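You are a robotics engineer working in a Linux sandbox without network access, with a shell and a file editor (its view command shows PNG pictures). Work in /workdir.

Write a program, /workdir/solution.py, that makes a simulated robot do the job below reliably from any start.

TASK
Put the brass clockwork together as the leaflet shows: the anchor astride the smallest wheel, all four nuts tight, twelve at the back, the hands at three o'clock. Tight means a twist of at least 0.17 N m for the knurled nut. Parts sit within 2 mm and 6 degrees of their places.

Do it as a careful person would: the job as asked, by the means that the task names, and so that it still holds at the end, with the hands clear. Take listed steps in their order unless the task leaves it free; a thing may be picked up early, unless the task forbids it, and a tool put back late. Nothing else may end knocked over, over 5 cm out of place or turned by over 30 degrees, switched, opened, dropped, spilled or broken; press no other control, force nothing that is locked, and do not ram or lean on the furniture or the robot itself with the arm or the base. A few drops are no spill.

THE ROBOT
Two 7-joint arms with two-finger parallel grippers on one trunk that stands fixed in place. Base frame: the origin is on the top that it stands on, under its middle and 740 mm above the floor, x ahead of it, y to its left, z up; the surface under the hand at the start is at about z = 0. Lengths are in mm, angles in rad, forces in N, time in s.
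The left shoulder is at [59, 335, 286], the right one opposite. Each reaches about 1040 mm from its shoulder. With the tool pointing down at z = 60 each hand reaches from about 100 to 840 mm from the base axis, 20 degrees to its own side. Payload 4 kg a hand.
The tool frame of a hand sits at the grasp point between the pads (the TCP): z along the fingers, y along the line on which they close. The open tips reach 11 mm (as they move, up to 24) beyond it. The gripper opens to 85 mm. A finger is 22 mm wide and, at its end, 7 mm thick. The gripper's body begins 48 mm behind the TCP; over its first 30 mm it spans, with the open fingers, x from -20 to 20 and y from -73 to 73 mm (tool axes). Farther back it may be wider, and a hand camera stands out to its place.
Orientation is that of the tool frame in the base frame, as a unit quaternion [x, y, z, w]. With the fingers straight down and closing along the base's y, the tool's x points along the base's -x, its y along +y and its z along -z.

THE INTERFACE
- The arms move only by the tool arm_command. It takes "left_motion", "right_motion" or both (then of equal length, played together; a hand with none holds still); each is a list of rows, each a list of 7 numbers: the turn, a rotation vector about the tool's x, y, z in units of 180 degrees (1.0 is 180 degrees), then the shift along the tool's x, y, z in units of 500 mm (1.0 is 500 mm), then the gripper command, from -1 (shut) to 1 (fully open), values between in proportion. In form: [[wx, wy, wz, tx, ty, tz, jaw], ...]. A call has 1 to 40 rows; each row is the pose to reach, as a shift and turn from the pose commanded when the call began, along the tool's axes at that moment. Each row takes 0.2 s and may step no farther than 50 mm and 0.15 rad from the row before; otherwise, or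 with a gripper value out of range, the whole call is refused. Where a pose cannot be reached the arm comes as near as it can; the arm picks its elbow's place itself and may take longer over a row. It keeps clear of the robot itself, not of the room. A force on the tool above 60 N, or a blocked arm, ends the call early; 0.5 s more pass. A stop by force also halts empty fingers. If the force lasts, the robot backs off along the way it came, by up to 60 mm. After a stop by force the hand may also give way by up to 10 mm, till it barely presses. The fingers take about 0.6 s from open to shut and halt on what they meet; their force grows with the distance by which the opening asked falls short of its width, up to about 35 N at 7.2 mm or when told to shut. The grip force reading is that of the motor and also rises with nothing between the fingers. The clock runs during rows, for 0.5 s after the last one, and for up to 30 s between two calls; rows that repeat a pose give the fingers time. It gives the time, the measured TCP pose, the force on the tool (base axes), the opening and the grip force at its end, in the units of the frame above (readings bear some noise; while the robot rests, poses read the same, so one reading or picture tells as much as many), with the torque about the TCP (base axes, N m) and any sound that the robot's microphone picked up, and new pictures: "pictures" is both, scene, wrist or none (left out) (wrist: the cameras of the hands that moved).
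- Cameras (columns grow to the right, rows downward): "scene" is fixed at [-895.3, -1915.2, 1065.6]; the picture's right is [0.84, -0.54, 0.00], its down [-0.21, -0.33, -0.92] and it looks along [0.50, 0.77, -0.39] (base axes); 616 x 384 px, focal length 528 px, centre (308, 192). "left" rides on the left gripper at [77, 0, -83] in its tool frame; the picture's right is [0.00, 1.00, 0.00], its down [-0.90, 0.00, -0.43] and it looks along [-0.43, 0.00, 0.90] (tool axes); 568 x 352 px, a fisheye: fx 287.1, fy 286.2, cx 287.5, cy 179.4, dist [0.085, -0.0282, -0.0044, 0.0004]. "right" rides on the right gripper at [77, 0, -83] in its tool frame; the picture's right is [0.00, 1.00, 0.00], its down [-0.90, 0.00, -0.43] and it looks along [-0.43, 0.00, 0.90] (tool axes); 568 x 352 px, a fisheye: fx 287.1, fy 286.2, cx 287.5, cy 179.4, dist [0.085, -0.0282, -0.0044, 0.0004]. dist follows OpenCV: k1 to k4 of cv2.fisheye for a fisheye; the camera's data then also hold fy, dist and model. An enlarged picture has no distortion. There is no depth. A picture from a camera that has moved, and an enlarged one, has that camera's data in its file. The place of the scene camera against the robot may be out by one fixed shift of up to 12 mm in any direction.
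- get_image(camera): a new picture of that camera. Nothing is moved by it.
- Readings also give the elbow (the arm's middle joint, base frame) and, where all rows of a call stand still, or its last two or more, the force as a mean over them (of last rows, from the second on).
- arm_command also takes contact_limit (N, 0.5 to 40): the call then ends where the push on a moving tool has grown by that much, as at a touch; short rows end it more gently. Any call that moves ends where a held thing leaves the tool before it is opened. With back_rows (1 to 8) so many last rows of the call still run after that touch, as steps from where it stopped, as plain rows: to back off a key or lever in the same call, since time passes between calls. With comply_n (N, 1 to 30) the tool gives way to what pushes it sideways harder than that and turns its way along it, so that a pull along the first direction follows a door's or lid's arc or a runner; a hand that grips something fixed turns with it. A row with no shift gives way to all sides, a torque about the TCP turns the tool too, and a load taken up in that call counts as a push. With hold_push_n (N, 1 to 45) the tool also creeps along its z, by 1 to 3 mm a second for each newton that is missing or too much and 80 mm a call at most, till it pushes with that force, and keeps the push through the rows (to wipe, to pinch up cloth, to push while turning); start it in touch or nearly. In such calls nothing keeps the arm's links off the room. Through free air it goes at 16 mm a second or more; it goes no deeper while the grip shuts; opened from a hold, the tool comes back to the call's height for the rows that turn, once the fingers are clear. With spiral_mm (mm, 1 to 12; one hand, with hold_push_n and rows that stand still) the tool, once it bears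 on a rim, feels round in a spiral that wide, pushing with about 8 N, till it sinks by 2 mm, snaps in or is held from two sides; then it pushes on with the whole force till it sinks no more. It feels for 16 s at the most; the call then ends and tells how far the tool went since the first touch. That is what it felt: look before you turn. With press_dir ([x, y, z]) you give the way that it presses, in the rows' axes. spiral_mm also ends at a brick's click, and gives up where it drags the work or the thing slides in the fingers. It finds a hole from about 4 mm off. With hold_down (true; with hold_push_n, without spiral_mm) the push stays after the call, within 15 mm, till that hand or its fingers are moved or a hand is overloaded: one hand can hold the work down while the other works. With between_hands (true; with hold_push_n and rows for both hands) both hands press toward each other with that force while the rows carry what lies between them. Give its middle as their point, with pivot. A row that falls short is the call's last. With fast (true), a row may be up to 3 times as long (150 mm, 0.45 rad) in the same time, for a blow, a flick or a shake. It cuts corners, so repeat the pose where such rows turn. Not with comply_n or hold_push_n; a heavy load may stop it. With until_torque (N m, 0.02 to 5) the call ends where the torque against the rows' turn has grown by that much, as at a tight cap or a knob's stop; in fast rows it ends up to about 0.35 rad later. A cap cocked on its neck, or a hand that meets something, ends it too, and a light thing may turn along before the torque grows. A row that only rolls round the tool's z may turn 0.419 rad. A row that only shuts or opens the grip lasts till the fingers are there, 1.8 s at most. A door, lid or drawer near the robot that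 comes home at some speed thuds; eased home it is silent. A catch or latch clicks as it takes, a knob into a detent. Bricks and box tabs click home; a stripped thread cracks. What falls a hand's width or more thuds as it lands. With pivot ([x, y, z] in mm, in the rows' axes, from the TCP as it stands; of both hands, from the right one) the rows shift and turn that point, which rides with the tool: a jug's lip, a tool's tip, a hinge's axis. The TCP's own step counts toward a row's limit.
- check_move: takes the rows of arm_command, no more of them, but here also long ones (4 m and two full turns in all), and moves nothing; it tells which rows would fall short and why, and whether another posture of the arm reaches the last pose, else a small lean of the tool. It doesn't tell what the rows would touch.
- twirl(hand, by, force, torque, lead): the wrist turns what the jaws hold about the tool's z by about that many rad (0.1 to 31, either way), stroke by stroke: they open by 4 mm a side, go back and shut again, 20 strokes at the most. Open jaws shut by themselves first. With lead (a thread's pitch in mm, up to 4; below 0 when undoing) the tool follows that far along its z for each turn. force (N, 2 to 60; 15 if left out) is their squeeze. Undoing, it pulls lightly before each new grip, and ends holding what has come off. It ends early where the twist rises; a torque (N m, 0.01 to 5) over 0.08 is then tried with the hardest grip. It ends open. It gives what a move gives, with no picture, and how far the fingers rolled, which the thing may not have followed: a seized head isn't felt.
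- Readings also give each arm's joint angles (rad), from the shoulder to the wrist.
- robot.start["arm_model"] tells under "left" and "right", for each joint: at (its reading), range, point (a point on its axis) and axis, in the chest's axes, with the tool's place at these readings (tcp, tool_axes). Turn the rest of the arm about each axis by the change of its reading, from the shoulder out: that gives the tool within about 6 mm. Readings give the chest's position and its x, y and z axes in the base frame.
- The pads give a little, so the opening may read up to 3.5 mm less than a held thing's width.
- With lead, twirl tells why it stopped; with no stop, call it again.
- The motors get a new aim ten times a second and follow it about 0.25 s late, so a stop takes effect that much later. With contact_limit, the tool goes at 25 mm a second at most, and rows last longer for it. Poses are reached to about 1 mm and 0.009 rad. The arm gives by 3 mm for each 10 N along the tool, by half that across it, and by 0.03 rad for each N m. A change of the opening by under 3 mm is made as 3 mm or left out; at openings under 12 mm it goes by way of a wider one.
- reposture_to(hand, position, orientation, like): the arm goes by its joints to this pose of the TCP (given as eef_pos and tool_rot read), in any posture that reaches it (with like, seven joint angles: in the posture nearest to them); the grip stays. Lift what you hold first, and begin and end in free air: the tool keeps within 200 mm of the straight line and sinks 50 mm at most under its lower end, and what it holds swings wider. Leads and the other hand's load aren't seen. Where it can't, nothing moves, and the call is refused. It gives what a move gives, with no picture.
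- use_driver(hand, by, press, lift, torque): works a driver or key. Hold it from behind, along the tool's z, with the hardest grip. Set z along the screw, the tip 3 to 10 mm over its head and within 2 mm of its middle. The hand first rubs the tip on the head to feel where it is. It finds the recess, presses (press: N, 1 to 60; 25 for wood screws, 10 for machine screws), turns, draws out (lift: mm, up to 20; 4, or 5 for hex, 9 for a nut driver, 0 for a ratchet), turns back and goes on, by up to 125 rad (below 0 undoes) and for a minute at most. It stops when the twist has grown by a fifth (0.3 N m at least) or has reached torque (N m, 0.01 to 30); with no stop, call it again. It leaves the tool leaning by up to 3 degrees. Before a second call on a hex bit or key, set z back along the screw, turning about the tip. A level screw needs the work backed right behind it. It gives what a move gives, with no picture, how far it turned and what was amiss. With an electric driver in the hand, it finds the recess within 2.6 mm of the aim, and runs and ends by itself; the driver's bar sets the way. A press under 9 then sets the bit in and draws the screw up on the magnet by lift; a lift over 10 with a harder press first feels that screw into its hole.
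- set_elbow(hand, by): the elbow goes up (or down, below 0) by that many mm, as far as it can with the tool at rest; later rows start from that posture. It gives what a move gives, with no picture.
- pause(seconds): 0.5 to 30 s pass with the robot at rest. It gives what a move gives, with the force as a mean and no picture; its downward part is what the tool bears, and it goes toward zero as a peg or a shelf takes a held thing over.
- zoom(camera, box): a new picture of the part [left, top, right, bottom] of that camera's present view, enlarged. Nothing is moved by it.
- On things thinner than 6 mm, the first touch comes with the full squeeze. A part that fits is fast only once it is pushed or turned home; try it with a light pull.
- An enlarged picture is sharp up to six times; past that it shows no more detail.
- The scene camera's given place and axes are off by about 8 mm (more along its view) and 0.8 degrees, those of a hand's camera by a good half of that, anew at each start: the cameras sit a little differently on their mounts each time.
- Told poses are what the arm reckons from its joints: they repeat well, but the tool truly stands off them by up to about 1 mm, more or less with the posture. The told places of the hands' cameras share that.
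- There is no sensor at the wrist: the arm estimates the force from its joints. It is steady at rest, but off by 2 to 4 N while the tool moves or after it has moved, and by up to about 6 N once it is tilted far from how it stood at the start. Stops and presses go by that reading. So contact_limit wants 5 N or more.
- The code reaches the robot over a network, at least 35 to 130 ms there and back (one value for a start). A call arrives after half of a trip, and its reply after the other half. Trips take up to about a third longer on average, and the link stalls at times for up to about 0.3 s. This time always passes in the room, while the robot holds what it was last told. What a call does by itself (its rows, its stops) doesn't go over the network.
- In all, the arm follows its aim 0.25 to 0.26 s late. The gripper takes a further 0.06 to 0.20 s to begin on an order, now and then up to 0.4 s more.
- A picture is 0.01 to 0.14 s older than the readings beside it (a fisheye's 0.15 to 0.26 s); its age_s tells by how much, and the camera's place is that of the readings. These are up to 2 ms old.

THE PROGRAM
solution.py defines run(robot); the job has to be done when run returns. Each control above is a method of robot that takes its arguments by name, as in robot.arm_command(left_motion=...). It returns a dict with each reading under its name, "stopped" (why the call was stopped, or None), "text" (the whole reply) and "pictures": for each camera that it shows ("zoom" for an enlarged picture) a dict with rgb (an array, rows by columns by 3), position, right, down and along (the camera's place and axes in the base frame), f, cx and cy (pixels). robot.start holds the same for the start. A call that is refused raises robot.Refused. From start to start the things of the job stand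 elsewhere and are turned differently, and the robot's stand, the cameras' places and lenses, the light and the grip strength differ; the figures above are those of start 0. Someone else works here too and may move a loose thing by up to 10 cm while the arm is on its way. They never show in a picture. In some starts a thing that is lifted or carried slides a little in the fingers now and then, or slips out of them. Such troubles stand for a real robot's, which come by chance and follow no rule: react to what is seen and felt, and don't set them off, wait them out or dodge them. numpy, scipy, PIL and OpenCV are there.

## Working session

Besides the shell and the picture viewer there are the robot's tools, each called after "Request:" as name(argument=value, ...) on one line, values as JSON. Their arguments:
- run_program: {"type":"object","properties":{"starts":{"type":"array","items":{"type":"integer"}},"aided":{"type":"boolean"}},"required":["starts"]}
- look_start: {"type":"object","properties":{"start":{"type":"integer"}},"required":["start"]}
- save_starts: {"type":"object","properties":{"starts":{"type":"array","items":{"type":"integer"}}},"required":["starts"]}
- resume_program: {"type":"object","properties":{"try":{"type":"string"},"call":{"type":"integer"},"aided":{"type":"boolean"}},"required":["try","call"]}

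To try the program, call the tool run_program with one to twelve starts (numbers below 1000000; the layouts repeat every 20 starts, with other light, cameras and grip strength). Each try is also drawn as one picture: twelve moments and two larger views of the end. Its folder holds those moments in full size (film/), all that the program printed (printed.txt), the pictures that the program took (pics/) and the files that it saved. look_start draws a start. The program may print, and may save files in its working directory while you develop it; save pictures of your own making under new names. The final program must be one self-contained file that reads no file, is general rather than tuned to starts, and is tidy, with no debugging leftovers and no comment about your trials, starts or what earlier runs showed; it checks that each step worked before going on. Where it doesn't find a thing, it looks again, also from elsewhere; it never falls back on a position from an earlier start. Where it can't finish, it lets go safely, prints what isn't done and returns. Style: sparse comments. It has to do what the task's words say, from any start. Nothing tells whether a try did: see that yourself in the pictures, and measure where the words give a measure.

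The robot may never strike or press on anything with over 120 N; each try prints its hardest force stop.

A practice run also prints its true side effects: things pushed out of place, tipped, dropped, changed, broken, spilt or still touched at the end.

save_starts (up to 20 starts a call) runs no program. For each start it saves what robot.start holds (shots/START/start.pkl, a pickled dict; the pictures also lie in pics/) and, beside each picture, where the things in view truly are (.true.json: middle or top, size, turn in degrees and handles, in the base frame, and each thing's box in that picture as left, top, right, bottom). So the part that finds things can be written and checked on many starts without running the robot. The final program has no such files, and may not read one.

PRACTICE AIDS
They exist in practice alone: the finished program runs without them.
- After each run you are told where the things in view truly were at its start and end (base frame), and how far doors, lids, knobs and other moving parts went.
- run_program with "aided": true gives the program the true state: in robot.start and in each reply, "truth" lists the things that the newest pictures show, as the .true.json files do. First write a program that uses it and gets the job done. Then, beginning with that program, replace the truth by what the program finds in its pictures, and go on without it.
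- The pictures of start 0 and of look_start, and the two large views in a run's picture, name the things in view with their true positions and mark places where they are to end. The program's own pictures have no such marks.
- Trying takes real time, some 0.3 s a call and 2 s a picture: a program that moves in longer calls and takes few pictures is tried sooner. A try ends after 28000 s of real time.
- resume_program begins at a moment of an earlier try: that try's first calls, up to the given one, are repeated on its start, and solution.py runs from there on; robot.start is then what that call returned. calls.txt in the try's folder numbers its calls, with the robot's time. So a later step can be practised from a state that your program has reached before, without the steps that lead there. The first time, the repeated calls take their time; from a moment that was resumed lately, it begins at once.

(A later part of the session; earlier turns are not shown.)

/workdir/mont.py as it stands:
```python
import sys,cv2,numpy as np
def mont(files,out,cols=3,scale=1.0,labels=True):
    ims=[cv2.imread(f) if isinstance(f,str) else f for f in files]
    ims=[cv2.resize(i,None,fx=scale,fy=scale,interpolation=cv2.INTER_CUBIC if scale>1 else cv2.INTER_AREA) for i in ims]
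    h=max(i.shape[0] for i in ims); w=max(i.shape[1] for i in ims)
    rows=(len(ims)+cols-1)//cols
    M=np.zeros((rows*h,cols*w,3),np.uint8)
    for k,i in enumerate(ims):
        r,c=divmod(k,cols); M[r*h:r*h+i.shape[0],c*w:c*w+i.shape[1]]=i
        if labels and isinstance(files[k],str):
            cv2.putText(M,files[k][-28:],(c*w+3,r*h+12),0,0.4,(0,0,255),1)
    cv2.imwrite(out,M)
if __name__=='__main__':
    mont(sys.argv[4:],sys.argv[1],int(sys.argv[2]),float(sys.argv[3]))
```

Request:
run_program(starts=[226,227,219,220,221,222,223,224,225,228,229,230])

```text
start 226: the program ran to its end; ended at 1670 s after 564 calls; force stops 0; side effects: none; picture: runs/044_start226/film.png
truly, at the start (base frame, mm): movement block middle [538.0, 178.0, 46.0], turned -3.0 degrees; great wheel middle [721.0, -42.0, 33.0], turned 137.0 degrees; centre wheel middle [865.0, -39.0, 33.0], turned 109.0 degrees; third wheel middle [718.0, 66.0, 33.0], turned -11.0 degrees; escape wheel middle [717.0, 228.0, 25.0], turned 57.0 degrees; anchor middle [798.0, 197.0, 25.0], turned 170.0 degrees; pillar middle [163.0, -5.0, 26.0], turned 12.0 degrees; pillar middle [217.0, 22.0, 26.0], turned 76.0 degrees; pillar middle [248.0, -186.0, 26.0], turned -161.0 degrees; pillar middle [542.0, 24.0, 26.0], turned -96.0 degrees; front plate middle [340.0, -51.0, 27.0], turned -177.0 degrees; clock face middle [563.0, -144.0, 7.0], turned 177.0 degrees; hour hand middle [693.0, -152.0, 5.0], turned -144.0 degrees; minute hand middle [863.0, -125.0, 5.0], turned -114.0 degrees; knurled nut middle [479.0, 12.0, 6.0], turned 177.0 degrees; knurled nut middle [383.0, 125.0, 6.0], turned 177.0 degrees
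truly, at the end (base frame, mm): movement block middle [540.0, 178.0, 46.0], turned 180.0 degrees; great wheel middle [569.0, 213.0, 53.0], turned 165.0 degrees; third wheel middle [507.0, 158.0, 53.0], turned -15.0 degrees; escape wheel middle [531.0, 135.0, 53.0], turned 45.0 degrees; anchor middle [560.0, 130.0, 53.0], turned 170.0 degrees; pillar middle [607.0, 245.0, 54.0], turned 72.0 degrees; pillar middle [606.0, 112.0, 54.0], turned 82.0 degrees; pillar middle [474.0, 244.0, 54.0], turned -100.0 degrees; pillar middle [474.0, 112.0, 54.0], turned -36.0 degrees; front plate middle [540.0, 178.0, 97.0], turned -89.0 degrees; clock face middle [540.0, 178.0, 88.0], turned -180.0 degrees; hour hand middle [525.0, 178.0, 100.0], turned 91.0 degrees; minute hand middle [541.0, 155.0, 109.0], turned -179.0 degrees; knurled nut middle [606.0, 244.0, 88.0], turned 177.0 degrees; knurled nut middle [606.0, 112.0, 88.0], turned 163.0 degrees; knurled nut middle [474.0, 113.0, 88.0], turned 72.0 degrees
Viewpoint given up: no free way for the left arm
The clockwork is together.

start 227: the program ran to its end; ended at 1841 s after 628 calls; force stops 0; side effects: none; picture: runs/044_start227/film.png
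truly, at the start (base frame, mm): movement block middle [165.0, 87.0, 46.0], turned -178.0 degrees; great wheel middle [289.0, 307.0, 33.0], turned -60.0 degrees; centre wheel middle [312.0, 518.0, 25.0], turned 116.0 degrees; third wheel middle [149.0, 249.0, 33.0], turned 142.0 degrees; escape wheel middle [193.0, 353.0, 33.0], turned -104.0 degrees; anchor middle [187.0, 481.0, 11.0], turned 28.0 degrees; pillar middle [180.0, -113.0, 26.0], turned 126.0 degrees; pillar middle [196.0, -50.0, 26.0], turned 168.0 degrees; pillar middle [238.0, -352.0, 26.0], turned -136.0 degrees; pillar middle [465.0, 58.0, 26.0], turned 165.0 degrees; front plate middle [372.0, -224.0, 25.0], turned -64.0 degrees; clock face middle [368.0, 113.0, 7.0], turned -80.0 degrees; hour hand middle [480.0, 234.0, 5.0], turned -87.0 degrees; minute hand middle [447.0, 338.0, 5.0], turned -47.0 degrees; knurled nut middle [307.0, 13.0, 6.0], turned -83.0 degrees; knurled nut middle [238.0, -55.0, 6.0], turned -105.0 degrees
truly, at the end (base frame, mm): movement block middle [191.0, 103.0, 46.0], turned -91.0 degrees; great wheel middle [157.0, 131.0, 53.0], turned -91.0 degrees; centre wheel middle [191.0, 103.0, 53.0], turned 14.0 degrees; third wheel middle [210.0, 69.0, 53.0], turned -105.0 degrees; escape wheel middle [234.0, 93.0, 53.0], turned -60.0 degrees; anchor middle [240.0, 122.0, 53.0], turned -101.0 degrees; pillar middle [258.0, 168.0, 54.0], turned 126.0 degrees; pillar middle [255.0, 37.0, 54.0], turned -173.0 degrees; pillar middle [123.0, 39.0, 54.0], turned -113.0 degrees; pillar middle [125.0, 171.0, 54.0], turned 180.0 degrees; front plate middle [191.0, 104.0, 97.0], turned -1.0 degrees; clock face middle [191.0, 104.0, 88.0], turned -91.0 degrees; hour hand middle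 [191.0, 90.0, 100.0], turned 179.0 degrees; minute hand middle [214.0, 103.0, 109.0], turned -91.0 degrees; knurled nut middle [256.0, 36.0, 88.0], turned -63.0 degrees; knurled nut middle [258.0, 168.0, 88.0], turned -98.0 degrees
Setback: the centre wheel left the fingers
Setback: the anchor left the fingers
Setback: the pillar left the fingers
Setback: the nut left the fingers
Setback: the nut is not where it was
The clockwork is together.

start 219: the program ran to its end; ended at 1658 s after 557 calls; force stops 0; side effects: none; picture: runs/044_start219/film.png
truly, at the start (base frame, mm): movement block middle [327.0, 90.0, 46.0], turned -93.0 degrees; great wheel middle [499.0, 189.0, 25.0], turned -62.0 degrees; centre wheel middle [449.0, 417.0, 23.0], turned 43.0 degrees; third wheel middle [216.0, 273.0, 20.0], turned 33.0 degrees; escape wheel middle [314.0, 382.0, 33.0], turned 66.0 degrees; anchor middle [289.0, 545.0, 25.0], turned 16.0 degrees; pillar middle [90.0, 103.0, 26.0], turned -176.0 degrees; pillar middle [199.0, -118.0, 26.0], turned -142.0 degrees; pillar middle [34.0, -205.0, 26.0], turned 98.0 degrees; pillar middle [192.0, 128.0, 26.0], turned 171.0 degrees; front plate middle [399.0, -217.0, 26.0], turned 164.0 degrees; clock face middle [505.0, 23.0, 7.0], turned -92.0 degrees; hour hand middle [482.0, 257.0, 5.0], turned -99.0 degrees; minute hand middle [499.0, 312.0, 5.0], turned 95.0 degrees; knurled nut middle [166.0, 40.0, 6.0], turned -89.0 degrees; knurled nut middle [308.0, -77.0, 6.0], turned 82.0 degrees
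truly, at the end (base frame, mm): movement block middle [326.0, 90.0, 46.0], turned -93.0 degrees; great wheel middle [294.0, 120.0, 53.0], turned -93.0 degrees; centre wheel middle [327.0, 91.0, 53.0], turned -34.0 degrees; third wheel middle [344.0, 56.0, 53.0], turned 87.0 degrees; escape wheel middle [369.0, 79.0, 53.0], turned 87.0 degrees; anchor middle [375.0, 106.0, 53.0], turned -104.0 degrees; pillar middle [395.0, 153.0, 54.0], turned 178.0 degrees; pillar middle [264.0, 161.0, 54.0], turned -116.0 degrees; pillar middle [256.0, 29.0, 54.0], turned 108.0 degrees; pillar middle [388.0, 21.0, 54.0], turned -177.0 degrees; front plate middle [326.0, 90.0, 97.0], turned 176.0 degrees; clock face middle [326.0, 90.0, 88.0], turned -94.0 degrees; hour hand middle [325.0, 76.0, 100.0], turned 176.0 degrees; minute hand middle [349.0, 88.0, 109.0], turned -94.0 degrees; knurled nut middle [388.0, 21.0, 88.0], turned -82.0 degrees; knurled nut middle [396.0, 152.0, 88.0], turned 81.0 degrees
Setback: the anchor left the fingers
Setback: the nut left the fingers
The clockwork is together.

start 220: the program ran to its end; ended at 1920 s after 658 calls; force stops 0; side effects: none; picture: runs/044_start220/film.png
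truly, at the start (base frame, mm): movement block middle [331.0, -4.0, 46.0], turned -91.0 degrees; great wheel middle [406.0, 210.0, 33.0], turned 145.0 degrees; centre wheel middle [385.0, 341.0, 33.0], turned -122.0 degrees; third wheel middle [248.0, 155.0, 20.0], turned -113.0 degrees; escape wheel middle [285.0, 252.0, 33.0], turned 20.0 degrees; anchor middle [52.0, 236.0, 25.0], turned -143.0 degrees; pillar middle [149.0, -53.0, 26.0], turned -173.0 degrees; pillar middle [120.0, -379.0, 26.0], turned 42.0 degrees; pillar middle [249.0, -262.0, 26.0], turned 98.0 degrees; pillar middle [341.0, -153.0, 26.0], turned 146.0 degrees; front plate middle [475.0, -246.0, 27.0], turned -80.0 degrees; clock face middle [507.0, 36.0, 7.0], turned -91.0 degrees; hour hand middle [536.0, 141.0, 5.0], turned 94.0 degrees; minute hand middle [520.0, 263.0, 5.0], turned -69.0 degrees; knurled nut middle [93.0, -26.0, 6.0], turned -23.0 degrees; knurled nut middle [90.0, -119.0, 6.0], turned 59.0 degrees
truly, at the end (base frame, mm): movement block middle [330.0, -3.0, 46.0], turned -91.0 degrees; great wheel middle [296.0, 25.0, 53.0], turned 134.0 degrees; centre wheel middle [330.0, -4.0, 53.0], turned -166.0 degrees; third wheel middle [349.0, -37.0, 53.0], turned -106.0 degrees; escape wheel middle [374.0, -13.0, 53.0], turned 29.0 degrees; anchor middle [380.0, 15.0, 53.0], turned -101.0 degrees; pillar middle [396.0, 61.0, 54.0], turned -174.0 degrees; pillar middle [263.0, -68.0, 53.0], turned 131.0 degrees; pillar middle [264.0, 64.0, 54.0], turned 128.0 degrees; pillar middle [396.0, -70.0, 54.0], turned 113.0 degrees; front plate middle [331.0, -3.0, 97.0], turned -91.0 degrees; clock face middle [330.0, -2.0, 88.0], turned -91.0 degrees; hour hand middle [331.0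, -17.0, 100.0], turned 179.0 degrees; minute hand middle [354.0, -3.0, 109.0], turned -91.0 degrees; knurled nut middle [397.0, 62.0, 88.0], turned -35.0 degrees; knurled nut middle [263.0, -69.0, 88.0], turned 66.0 degrees
Setback: the escape wheel is not where it was
Setback: the anchor left the fingers
The clockwork is together.

start 221: the program ran to its end; ended at 1842 s after 612 calls; force stops 0; side effects: none; picture: runs/044_start221/film.png
truly, at the start (base frame, mm): movement block middle [279.0, -25.0, 46.0], turned -92.0 degrees; great wheel middle [290.0, 154.0, 33.0], turned -86.0 degrees; centre wheel middle [311.0, 379.0, 25.0], turned -10.0 degrees; third wheel middle [196.0, 136.0, 33.0], turned -86.0 degrees; escape wheel middle [266.0, 253.0, 33.0], turned 111.0 degrees; anchor middle [197.0, 284.0, 33.0], turned 4.0 degrees; pillar middle [138.0, -422.0, 26.0], turned 5.0 degrees; pillar middle [228.0, -181.0, 26.0], turned -154.0 degrees; pillar middle [119.0, 17.0, 26.0], turned -97.0 degrees; pillar middle [464.0, -179.0, 26.0], turned 79.0 degrees; front plate middle [274.0, -372.0, 24.0], turned 85.0 degrees; clock face middle [455.0, -40.0, 7.0], turned -90.0 degrees; hour hand middle [435.0, 152.0, 5.0], turned -50.0 degrees; minute hand middle [416.0, 274.0, 5.0], turned 9.0 degrees; knurled nut middle [265.0, -234.0, 6.0], turned -177.0 degrees; knurled nut middle [58.0, -129.0, 6.0], turned 109.0 degrees
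truly, at the end (base frame, mm): movement block middle [278.0, -24.0, 46.0], turned -91.0 degrees; great wheel middle [245.0, 4.0, 53.0], turned -61.0 degrees; centre wheel middle [279.0, -25.0, 53.0], turned -45.0 degrees; third wheel middle [297.0, -58.0, 53.0], turned -105.0 degrees; escape wheel middle [321.0, -35.0, 53.0], turned 104.0 degrees; anchor middle [328.0, -7.0, 53.0], turned -101.0 degrees; pillar middle [211.0, -89.0, 54.0], turned 110.0 degrees; pillar middle [343.0, -91.0, 54.0], turned -139.0 degrees; pillar middle [346.0, 40.0, 54.0], turned -83.0 degrees; pillar middle [214.0, 42.0, 54.0], turned 125.0 degrees; front plate middle [278.0, -24.0, 97.0], turned 89.0 degrees; clock face middle [279.0, -24.0, 88.0], turned -91.0 degrees; hour hand middle [278.0, -38.0, 100.0], turned 179.0 degrees; minute hand middle [302.0, -24.0, 109.0], turned -91.0 degrees; knurled nut middle [343.0, -92.0, 88.0], turned 174.0 degrees; knurled nut middle [346.0, 40.0, 88.0], turned 82.0 degrees
Setback: the great wheel left the fingers
Setback: the anchor left the fingers
Setback: no grip on the anchor
Setback: no grip on the anchor
Setback: no grip on the anchor
Setback: no grip on the anchor
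The clockwork is together.

start 222: the program ran to its end; ended at 1661 s after 551 calls; force stops 0; side effects: none; picture: runs/044_start222/film.png
truly, at the start (base frame, mm): movement block middle [324.0, -85.0, 46.0], turned 87.0 degrees; great wheel middle [418.0, 91.0, 30.0], turned 60.0 degrees; centre wheel middle [389.0, 280.0, 23.0], turned 19.0 degrees; third wheel middle [260.0, 88.0, 33.0], turned -90.0 degrees; escape wheel middle [117.0, 38.0, 25.0], turned -129.0 degrees; anchor middle [320.0, 256.0, 33.0], turned 28.0 degrees; pillar middle [66.0, -98.0, 26.0], turned -17.0 degrees; pillar middle [170.0, -476.0, 26.0], turned 71.0 degrees; pillar middle [243.0, -429.0, 26.0], turned 14.0 degrees; pillar middle [104.0, -158.0, 26.0], turned 12.0 degrees; front plate middle [384.0, -456.0, 24.0], turned -83.0 degrees; clock face middle [511.0, -123.0, 7.0], turned -1.0 degrees; hour hand middle [510.0, 7.0, 5.0], turned -177.0 degrees; minute hand middle [501.0, 105.0, 5.0], turned -178.0 degrees; knurled nut middle [221.0, -252.0, 6.0], turned -68.0 degrees; knurled nut middle [299.0, -293.0, 6.0], turned 77.0 degrees
truly, at the end (base frame, mm): movement block middle [324.0, -84.0, 46.0], turned -88.0 degrees; great wheel middle [289.0, -57.0, 53.0], turned 2.0 degrees; centre wheel middle [324.0, -84.0, 53.0], turned -73.0 degrees; third wheel middle [345.0, -116.0, 53.0], turned -103.0 degrees; escape wheel middle [367.0, -92.0, 53.0], turned -133.0 degrees; anchor middle [371.0, -64.0, 53.0], turned -98.0 degrees; pillar middle [387.0, -16.0, 54.0], turned -58.0 degrees; pillar middle [259.0, -152.0, 54.0], turned 88.0 degrees; pillar middle [256.0, -20.0, 54.0], turned 1.0 degrees; pillar middle [391.0, -148.0, 53.0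], turned -79.0 degrees; front plate middle [323.0, -85.0, 97.0], turned -88.0 degrees; clock face middle [324.0, -84.0, 88.0], turned -88.0 degrees; hour hand middle [323.0, -99.0, 100.0], turned -177.0 degrees; minute hand middle [347.0, -84.0, 109.0], turned -88.0 degrees; knurled nut middle [392.0, -148.0, 88.0], turned -65.0 degrees; knurled nut middle [387.0, -16.0, 88.0], turned 100.0 degrees
The clockwork is together.

start 223: the program ran to its end; ended at 1631 s after 552 calls; force stops 0; side effects: none; picture: runs/044_start223/film.png
truly, at the start (base frame, mm): movement block middle [320.0, 0.0, 46.0], turned -90.0 degrees; great wheel middle [347.0, 183.0, 33.0], turned -85.0 degrees; centre wheel middle [512.0, 250.0, 25.0], turned 129.0 degrees; third wheel middle [159.0, 66.0, 25.0], turned 35.0 degrees; escape wheel middle [247.0, 242.0, 33.0], turned -85.0 degrees; anchor middle [187.0, 417.0, 25.0], turned 113.0 degrees; pillar middle [221.0, -157.0, 26.0], turned -142.0 degrees; pillar middle [166.0, -50.0, 26.0], turned 8.0 degrees; pillar middle [459.0, -80.0, 26.0], turned 168.0 degrees; pillar middle [285.0, -284.0, 26.0], turned 44.0 degrees; front plate middle [477.0, -214.0, 27.0], turned -98.0 degrees; clock face middle [503.0, 11.0, 7.0], turned -88.0 degrees; hour hand middle [442.0, 155.0, 5.0], turned 102.0 degrees; minute hand middle [490.0, 222.0, 5.0], turned -77.0 degrees; knurled nut middle [349.0, -129.0, 6.0], turned 99.0 degrees; knurled nut middle [287.0, -160.0, 6.0], turned 139.0 degrees
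truly, at the end (base frame, mm): movement block middle [320.0, 0.0, 46.0], turned -90.0 degrees; great wheel middle [286.0, 28.0, 53.0], turned -105.0 degrees; centre wheel middle [320.0, 0.0, 53.0], turned 45.0 degrees; third wheel middle [340.0, -33.0, 53.0], turned 30.0 degrees; escape wheel middle [364.0, -9.0, 53.0], turned -135.0 degrees; anchor middle [368.0, 19.0, 53.0], turned -100.0 degrees; pillar middle [253.0, 66.0, 54.0], turned -112.0 degrees; pillar middle [386.0, 66.0, 54.0], turned -7.0 degrees; pillar middle [386.0, -67.0, 54.0], turned 122.0 degrees; pillar middle [254.0, -67.0, 54.0], turned 54.0 degrees; front plate middle [320.0, 0.0, 97.0], turned -90.0 degrees; clock face middle [320.0, -1.0, 88.0], turned -90.0 degrees; hour hand middle [320.0, -15.0, 100.0], turned -180.0 degrees; minute hand middle [344.0, 0.0, 109.0], turned -90.0 degrees; knurled nut middle [386.0, -66.0, 88.0], turned 35.0 degrees; knurled nut middle [386.0, 66.0, 88.0], turned 142.0 degrees
Setback: the centre wheel is not where it was
Setback: the nut left the fingers
The clockwork is together.

start 224: the program ran to its end; ended at 1505 s after 502 calls; force stops 0; side effects: none; picture: runs/044_start224/film.png
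truly, at the start (base frame, mm): movement block middle [320.0, 0.0, 46.0], turned -90.0 degrees; great wheel middle [439.0, 178.0, 25.0], turned 11.0 degrees; centre wheel middle [472.0, 324.0, 25.0], turned 29.0 degrees; third wheel middle [338.0, 153.0, 33.0], turned -52.0 degrees; escape wheel middle [260.0, 265.0, 33.0], turned -90.0 degrees; anchor middle [328.0, 395.0, 25.0], turned 138.0 degrees; pillar middle [173.0, -68.0, 26.0], turned 173.0 degrees; pillar middle [134.0, -15.0, 26.0], turned -85.0 degrees; pillar middle [541.0, -164.0, 26.0], turned -14.0 degrees; pillar middle [274.0, -311.0, 26.0], turned -7.0 degrees; front plate middle [446.0, -309.0, 26.0], turned -102.0 degrees; clock face middle [497.0, 8.0, 7.0], turned -85.0 degrees; hour hand middle [523.0, 181.0, 5.0], turned -160.0 degrees; minute hand middle [573.0, 291.0, 5.0], turned -81.0 degrees; knurled nut middle [215.0, -199.0, 6.0], turned 51.0 degrees; knurled nut middle [306.0, -140.0, 6.0], turned -109.0 degrees
truly, at the end (base frame, mm): movement block middle [320.0, 0.0, 46.0], turned -90.0 degrees; great wheel middle [285.0, 28.0, 53.0], turned 15.0 degrees; centre wheel middle [320.0, 0.0, 53.0], turned 0.0 degrees; third wheel middle [339.0, -33.0, 53.0], turned -90.0 degrees; escape wheel middle [363.0, -9.0, 53.0], turned -120.0 degrees; anchor middle [368.0, 19.0, 53.0], turned -100.0 degrees; pillar middle [386.0, -66.0, 54.0], turned 113.0 degrees; pillar middle [386.0, 67.0, 54.0], turned -115.0 degrees; pillar middle [253.0, 66.0, 54.0], turned -2.0 degrees; pillar middle [253.0, -66.0, 54.0], turned 23.0 degrees; front plate middle [319.0, 1.0, 97.0], turned -90.0 degrees; clock face middle [319.0, 1.0, 88.0], turned -90.0 degrees; hour hand middle [319.0, -13.0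, 100.0], turned -179.0 degrees; minute hand middle [343.0, 1.0, 109.0], turned -90.0 degrees; knurled nut middle [386.0, 66.0, 88.0], turned 62.0 degrees; knurled nut middle [386.0, -66.0, 88.0], turned -138.0 degrees
Setback: the great wheel is not where it was
Setback: the centre wheel left the fingers
The clockwork is together.

start 225: the program ran to its end; ended at 1686 s after 559 calls; force stops 0; side effects: none; picture: runs/044_start225/film.png
truly, at the start (base frame, mm): movement block middle [306.0, 14.0, 46.0], turned -90.0 degrees; great wheel middle [413.0, 206.0, 33.0], turned -166.0 degrees; centre wheel middle [347.0, 380.0, 33.0], turned 130.0 degrees; third wheel middle [131.0, 112.0, 25.0], turned 98.0 degrees; escape wheel middle [105.0, 218.0, 25.0], turned -138.0 degrees; anchor middle [250.0, 368.0, 33.0], turned -129.0 degrees; pillar middle [127.0, 40.0, 26.0], turned -48.0 degrees; pillar middle [499.0, -94.0, 26.0], turned 118.0 degrees; pillar middle [399.0, -114.0, 26.0], turned 114.0 degrees; pillar middle [231.0, -217.0, 26.0], turned 12.0 degrees; front plate middle [435.0, -238.0, 27.0], turned -93.0 degrees; clock face middle [498.0, 0.0, 7.0], turned -92.0 degrees; hour hand middle [507.0, 113.0, 5.0], turned 91.0 degrees; minute hand middle [533.0, 223.0, 5.0], turned 177.0 degrees; knurled nut middle [135.0, -76.0, 6.0], turned 61.0 degrees; knurled nut middle [160.0, -177.0, 6.0], turned 38.0 degrees
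truly, at the end (base frame, mm): movement block middle [306.0, 13.0, 46.0], turned -89.0 degrees; great wheel middle [271.0, 41.0, 53.0], turned -164.0 degrees; centre wheel middle [306.0, 13.0, 53.0], turned 76.0 degrees; third wheel middle [326.0, -19.0, 53.0], turned 76.0 degrees; escape wheel middle [349.0, 4.0, 53.0], turned -74.0 degrees; anchor middle [354.0, 33.0, 53.0], turned -99.0 degrees; pillar middle [371.0, 80.0, 54.0], turned -104.0 degrees; pillar middle [239.0, 79.0, 54.0], turned 115.0 degrees; pillar middle [372.0, -51.0, 54.0], turned 39.0 degrees; pillar middle [240.0, -53.0, 54.0], turned 13.0 degrees; front plate middle [306.0, 14.0, 97.0], turned -89.0 degrees; clock face middle [307.0, 13.0, 88.0], turned -89.0 degrees; hour hand middle [307.0, -1.0, 100.0], turned -179.0 degrees; minute hand middle [330.0, 14.0, 109.0], turned -89.0 degrees; knurled nut middle [372.0, -52.0, 88.0], turned 72.0 degrees; knurled nut middle [371.0, 80.0, 88.0], turned 58.0 degrees
Setback: the front plate sits amiss
The clockwork is together.

start 228: the program ran to its end; ended at 1604 s after 541 calls; force stops 0; side effects: none; picture: runs/044_start228/film.png
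truly, at the start (base frame, mm): movement block middle [264.0, 16.0, 46.0], turned 94.0 degrees; great wheel middle [442.0, 213.0, 25.0], turned 178.0 degrees; centre wheel middle [431.0, 364.0, 25.0], turned 113.0 degrees; third wheel middle [210.0, 181.0, 20.0], turned 149.0 degrees; escape wheel middle [260.0, 265.0, 33.0], turned -90.0 degrees; anchor middle [162.0, 347.0, 25.0], turned -17.0 degrees; pillar middle [461.0, -72.0, 26.0], turned 151.0 degrees; pillar middle [371.0, -123.0, 26.0], turned 63.0 degrees; pillar middle [422.0, -119.0, 26.0], turned -77.0 degrees; front plate middle [383.0, -259.0, 26.0], turned -10.0 degrees; clock face middle [461.0, 19.0, 7.0], turned -91.0 degrees; hour hand middle [472.0, 131.0, 5.0], turned 3.0 degrees; minute hand middle [513.0, 228.0, 5.0], turned 58.0 degrees; knurled nut middle [200.0, -175.0, 6.0], turned 101.0 degrees; knurled nut middle [255.0, -158.0, 6.0], turned -95.0 degrees; knurled nut middle [227.0, -229.0, 6.0], turned 85.0 degrees
truly, at the end (base frame, mm): movement block middle [266.0, 14.0, 46.0], turned -91.0 degrees; great wheel middle [232.0, 42.0, 53.0], turned 120.0 degrees; centre wheel middle [266.0, 14.0, 53.0], turned 74.0 degrees; third wheel middle [285.0, -19.0, 53.0], turned 149.0 degrees; escape wheel middle [309.0, 5.0, 53.0], turned -120.0 degrees; anchor middle [315.0, 32.0, 53.0], turned -101.0 degrees; pillar middle [200.0, 81.0, 54.0], turned 155.0 degrees; pillar middle [330.0, -53.0, 54.0], turned 20.0 degrees; pillar middle [198.0, -51.0, 54.0], turned 111.0 degrees; pillar middle [333.0, 80.0, 54.0], turned -67.0 degrees; front plate middle [266.0, 14.0, 97.0], turned -1.0 degrees; clock face middle [266.0, 14.0, 88.0], turned -91.0 degrees; hour hand middle [266.0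, 0.0, 100.0], turned 180.0 degrees; minute hand middle [290.0, 13.0, 109.0], turned -91.0 degrees; knurled nut middle [332.0, 79.0, 88.0], turned 121.0 degrees; knurled nut middle [331.0, -53.0, 88.0], turned -96.0 degrees
The clockwork is together.

start 229: the program ran to its end; ended at 1583 s after 533 calls; force stops 0; side effects: none; picture: runs/044_start229/film.png
truly, at the start (base frame, mm): movement block middle [561.0, 17.0, 46.0], turned -179.0 degrees; great wheel middle [733.0, -52.0, 33.0], turned 52.0 degrees; centre wheel middle [908.0, -47.0, 33.0], turned 10.0 degrees; third wheel middle [682.0, 213.0, 25.0], turned 54.0 degrees; escape wheel middle [842.0, 147.0, 25.0], turned 135.0 degrees; anchor middle [905.0, 24.0, 33.0], turned 63.0 degrees; pillar middle [292.0, 243.0, 26.0], turned -112.0 degrees; pillar middle [194.0, 53.0, 26.0], turned -95.0 degrees; pillar middle [530.0, 150.0, 26.0], turned 49.0 degrees; pillar middle [245.0, 230.0, 26.0], turned -1.0 degrees; front plate middle [203.0, -108.0, 26.0], turned -16.0 degrees; clock face middle [547.0, -159.0, 7.0], turned 179.0 degrees; hour hand middle [669.0, -123.0, 5.0], turned -151.0 degrees; minute hand middle [780.0, -171.0, 5.0], turned -55.0 degrees; knurled nut middle [362.0, 117.0, 6.0], turned 49.0 degrees; knurled nut middle [406.0, 216.0, 6.0], turned -87.0 degrees
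truly, at the end (base frame, mm): movement block middle [561.0, 17.0, 46.0], turned -179.0 degrees; great wheel middle [588.0, 52.0, 53.0], turned 46.0 degrees; centre wheel middle [560.0, 17.0, 53.0], turned 46.0 degrees; third wheel middle [529.0, -4.0, 53.0], turned 46.0 degrees; escape wheel middle [552.0, -27.0, 53.0], turned 91.0 degrees; anchor middle [580.0, -31.0, 53.0], turned 171.0 degrees; pillar middle [628.0, -48.0, 54.0], turned -155.0 degrees; pillar middle [626.0, 84.0, 54.0], turned -63.0 degrees; pillar middle [496.0, -51.0, 54.0], turned 80.0 degrees; pillar middle [493.0, 82.0, 54.0], turned -23.0 degrees; front plate middle [562.0, 16.0, 97.0], turned 1.0 degrees; clock face middle [562.0, 16.0, 88.0], turned -179.0 degrees; hour hand middle [548.0, 15.0, 100.0], turned 92.0 degrees; minute hand middle [562.0, -7.0, 109.0], turned -179.0 degrees; knurled nut middle [628.0, -48.0, 88.0], turned 6.0 degrees; knurled nut middle [625.0, 84.0, 88.0], turned -92.0 degrees
The clockwork is together.

start 230: the program ran to its end; ended at 1603 s after 524 calls; force stops 0; side effects: none; picture: runs/044_start230/film.png
truly, at the start (base frame, mm): movement block middle [299.0, 12.0, 46.0], turned -82.0 degrees; great wheel middle [470.0, 187.0, 25.0], turned 61.0 degrees; centre wheel middle [426.0, 422.0, 25.0], turned -2.0 degrees; third wheel middle [307.0, 190.0, 33.0], turned 93.0 degrees; escape wheel middle [387.0, 299.0, 33.0], turned 158.0 degrees; anchor middle [241.0, 423.0, 25.0], turned -97.0 degrees; pillar middle [105.0, -184.0, 26.0], turned 24.0 degrees; pillar middle [257.0, -320.0, 26.0], turned -108.0 degrees; pillar middle [177.0, -324.0, 26.0], turned -35.0 degrees; pillar middle [184.0, -234.0, 26.0],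 turned 69.0 degrees; front plate middle [456.0, -246.0, 27.0], turned 178.0 degrees; clock face middle [500.0, 42.0, 7.0], turned 100.0 degrees; hour hand middle [456.0, 214.0, 5.0], turned -74.0 degrees; minute hand middle [469.0, 294.0, 5.0], turned 51.0 degrees; knurled nut middle [171.0, -124.0, 6.0], turned -8.0 degrees; knurled nut middle [263.0, -129.0, 6.0], turned -130.0 degrees
truly, at the end (base frame, mm): movement block middle [299.0, 12.0, 46.0], turned -82.0 degrees; great wheel middle [261.0, 35.0, 53.0], turned 8.0 degrees; centre wheel middle [299.0, 12.0, 53.0], turned -52.0 degrees; third wheel middle [323.0, -18.0, 53.0], turned 38.0 degrees; escape wheel middle [343.0, 9.0, 53.0], turned 83.0 degrees; anchor middle [344.0, 38.0, 53.0], turned -92.0 degrees; pillar middle [356.0, 87.0, 54.0], turned 1.0 degrees; pillar middle [225.0, 68.0, 54.0], turned 30.0 degrees; pillar middle [243.0, -62.0, 54.0], turned -84.0 degrees; pillar middle [373.0, -44.0, 54.0], turned 31.0 degrees; front plate middle [298.0, 11.0, 97.0], turned -172.0 degrees; clock face middle [298.0, 11.0, 88.0], turned -82.0 degrees; hour hand middle [300.0, -4.0, 100.0], turned -172.0 degrees; minute hand middle [321.0, 15.0, 109.0], turned -82.0 degrees; knurled nut middle [355.0, 87.0, 88.0], turned 2.0 degrees; knurled nut middle [373.0, -44.0, 88.0], turned -152.0 degrees
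Setback: the pillar left the fingers
Setback: the nut left the fingers
The clockwork is together.
```

```bash
cd /workdir && cmp solution.py final_044.py && echo same; cat runs/044_start*/printed.txt | grep -c "left the fingers"; grep -l "left the fingers" runs/044_start*/printed.txt | wc -l; python - <<'E'
import cv2,glob
from mont import mont
ims=[]
for s in (226,227,219,220,221,222,223,224,225,228,229,230):
    fs=sorted(glob.glob(f'runs/044_start{s}/pics/*_zoom.png'),key=lambda f:int(f.split('/')[-1].split('_')[0]))
    im=cv2.resize(cv2.imread(fs[-2]),(340,340)); cv2.putText(im,str(s),(4,16),0,0.6,(0,0,255),2); ims.append(im)
mont(ims,'v/a.png',4)
E
```

```text
same
13
7
```

View /workdir/runs/044_start227/film.png

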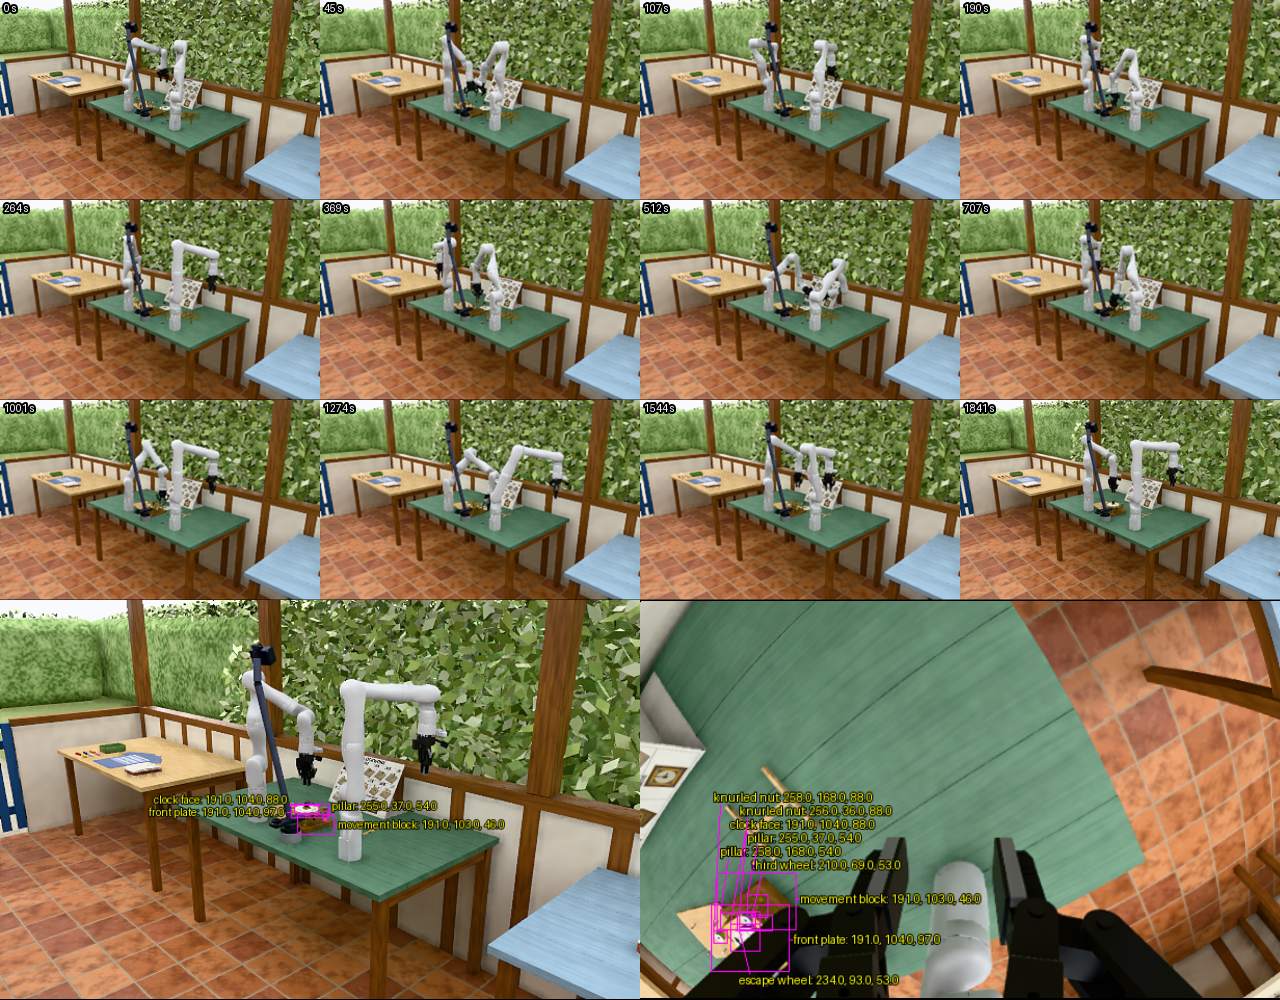

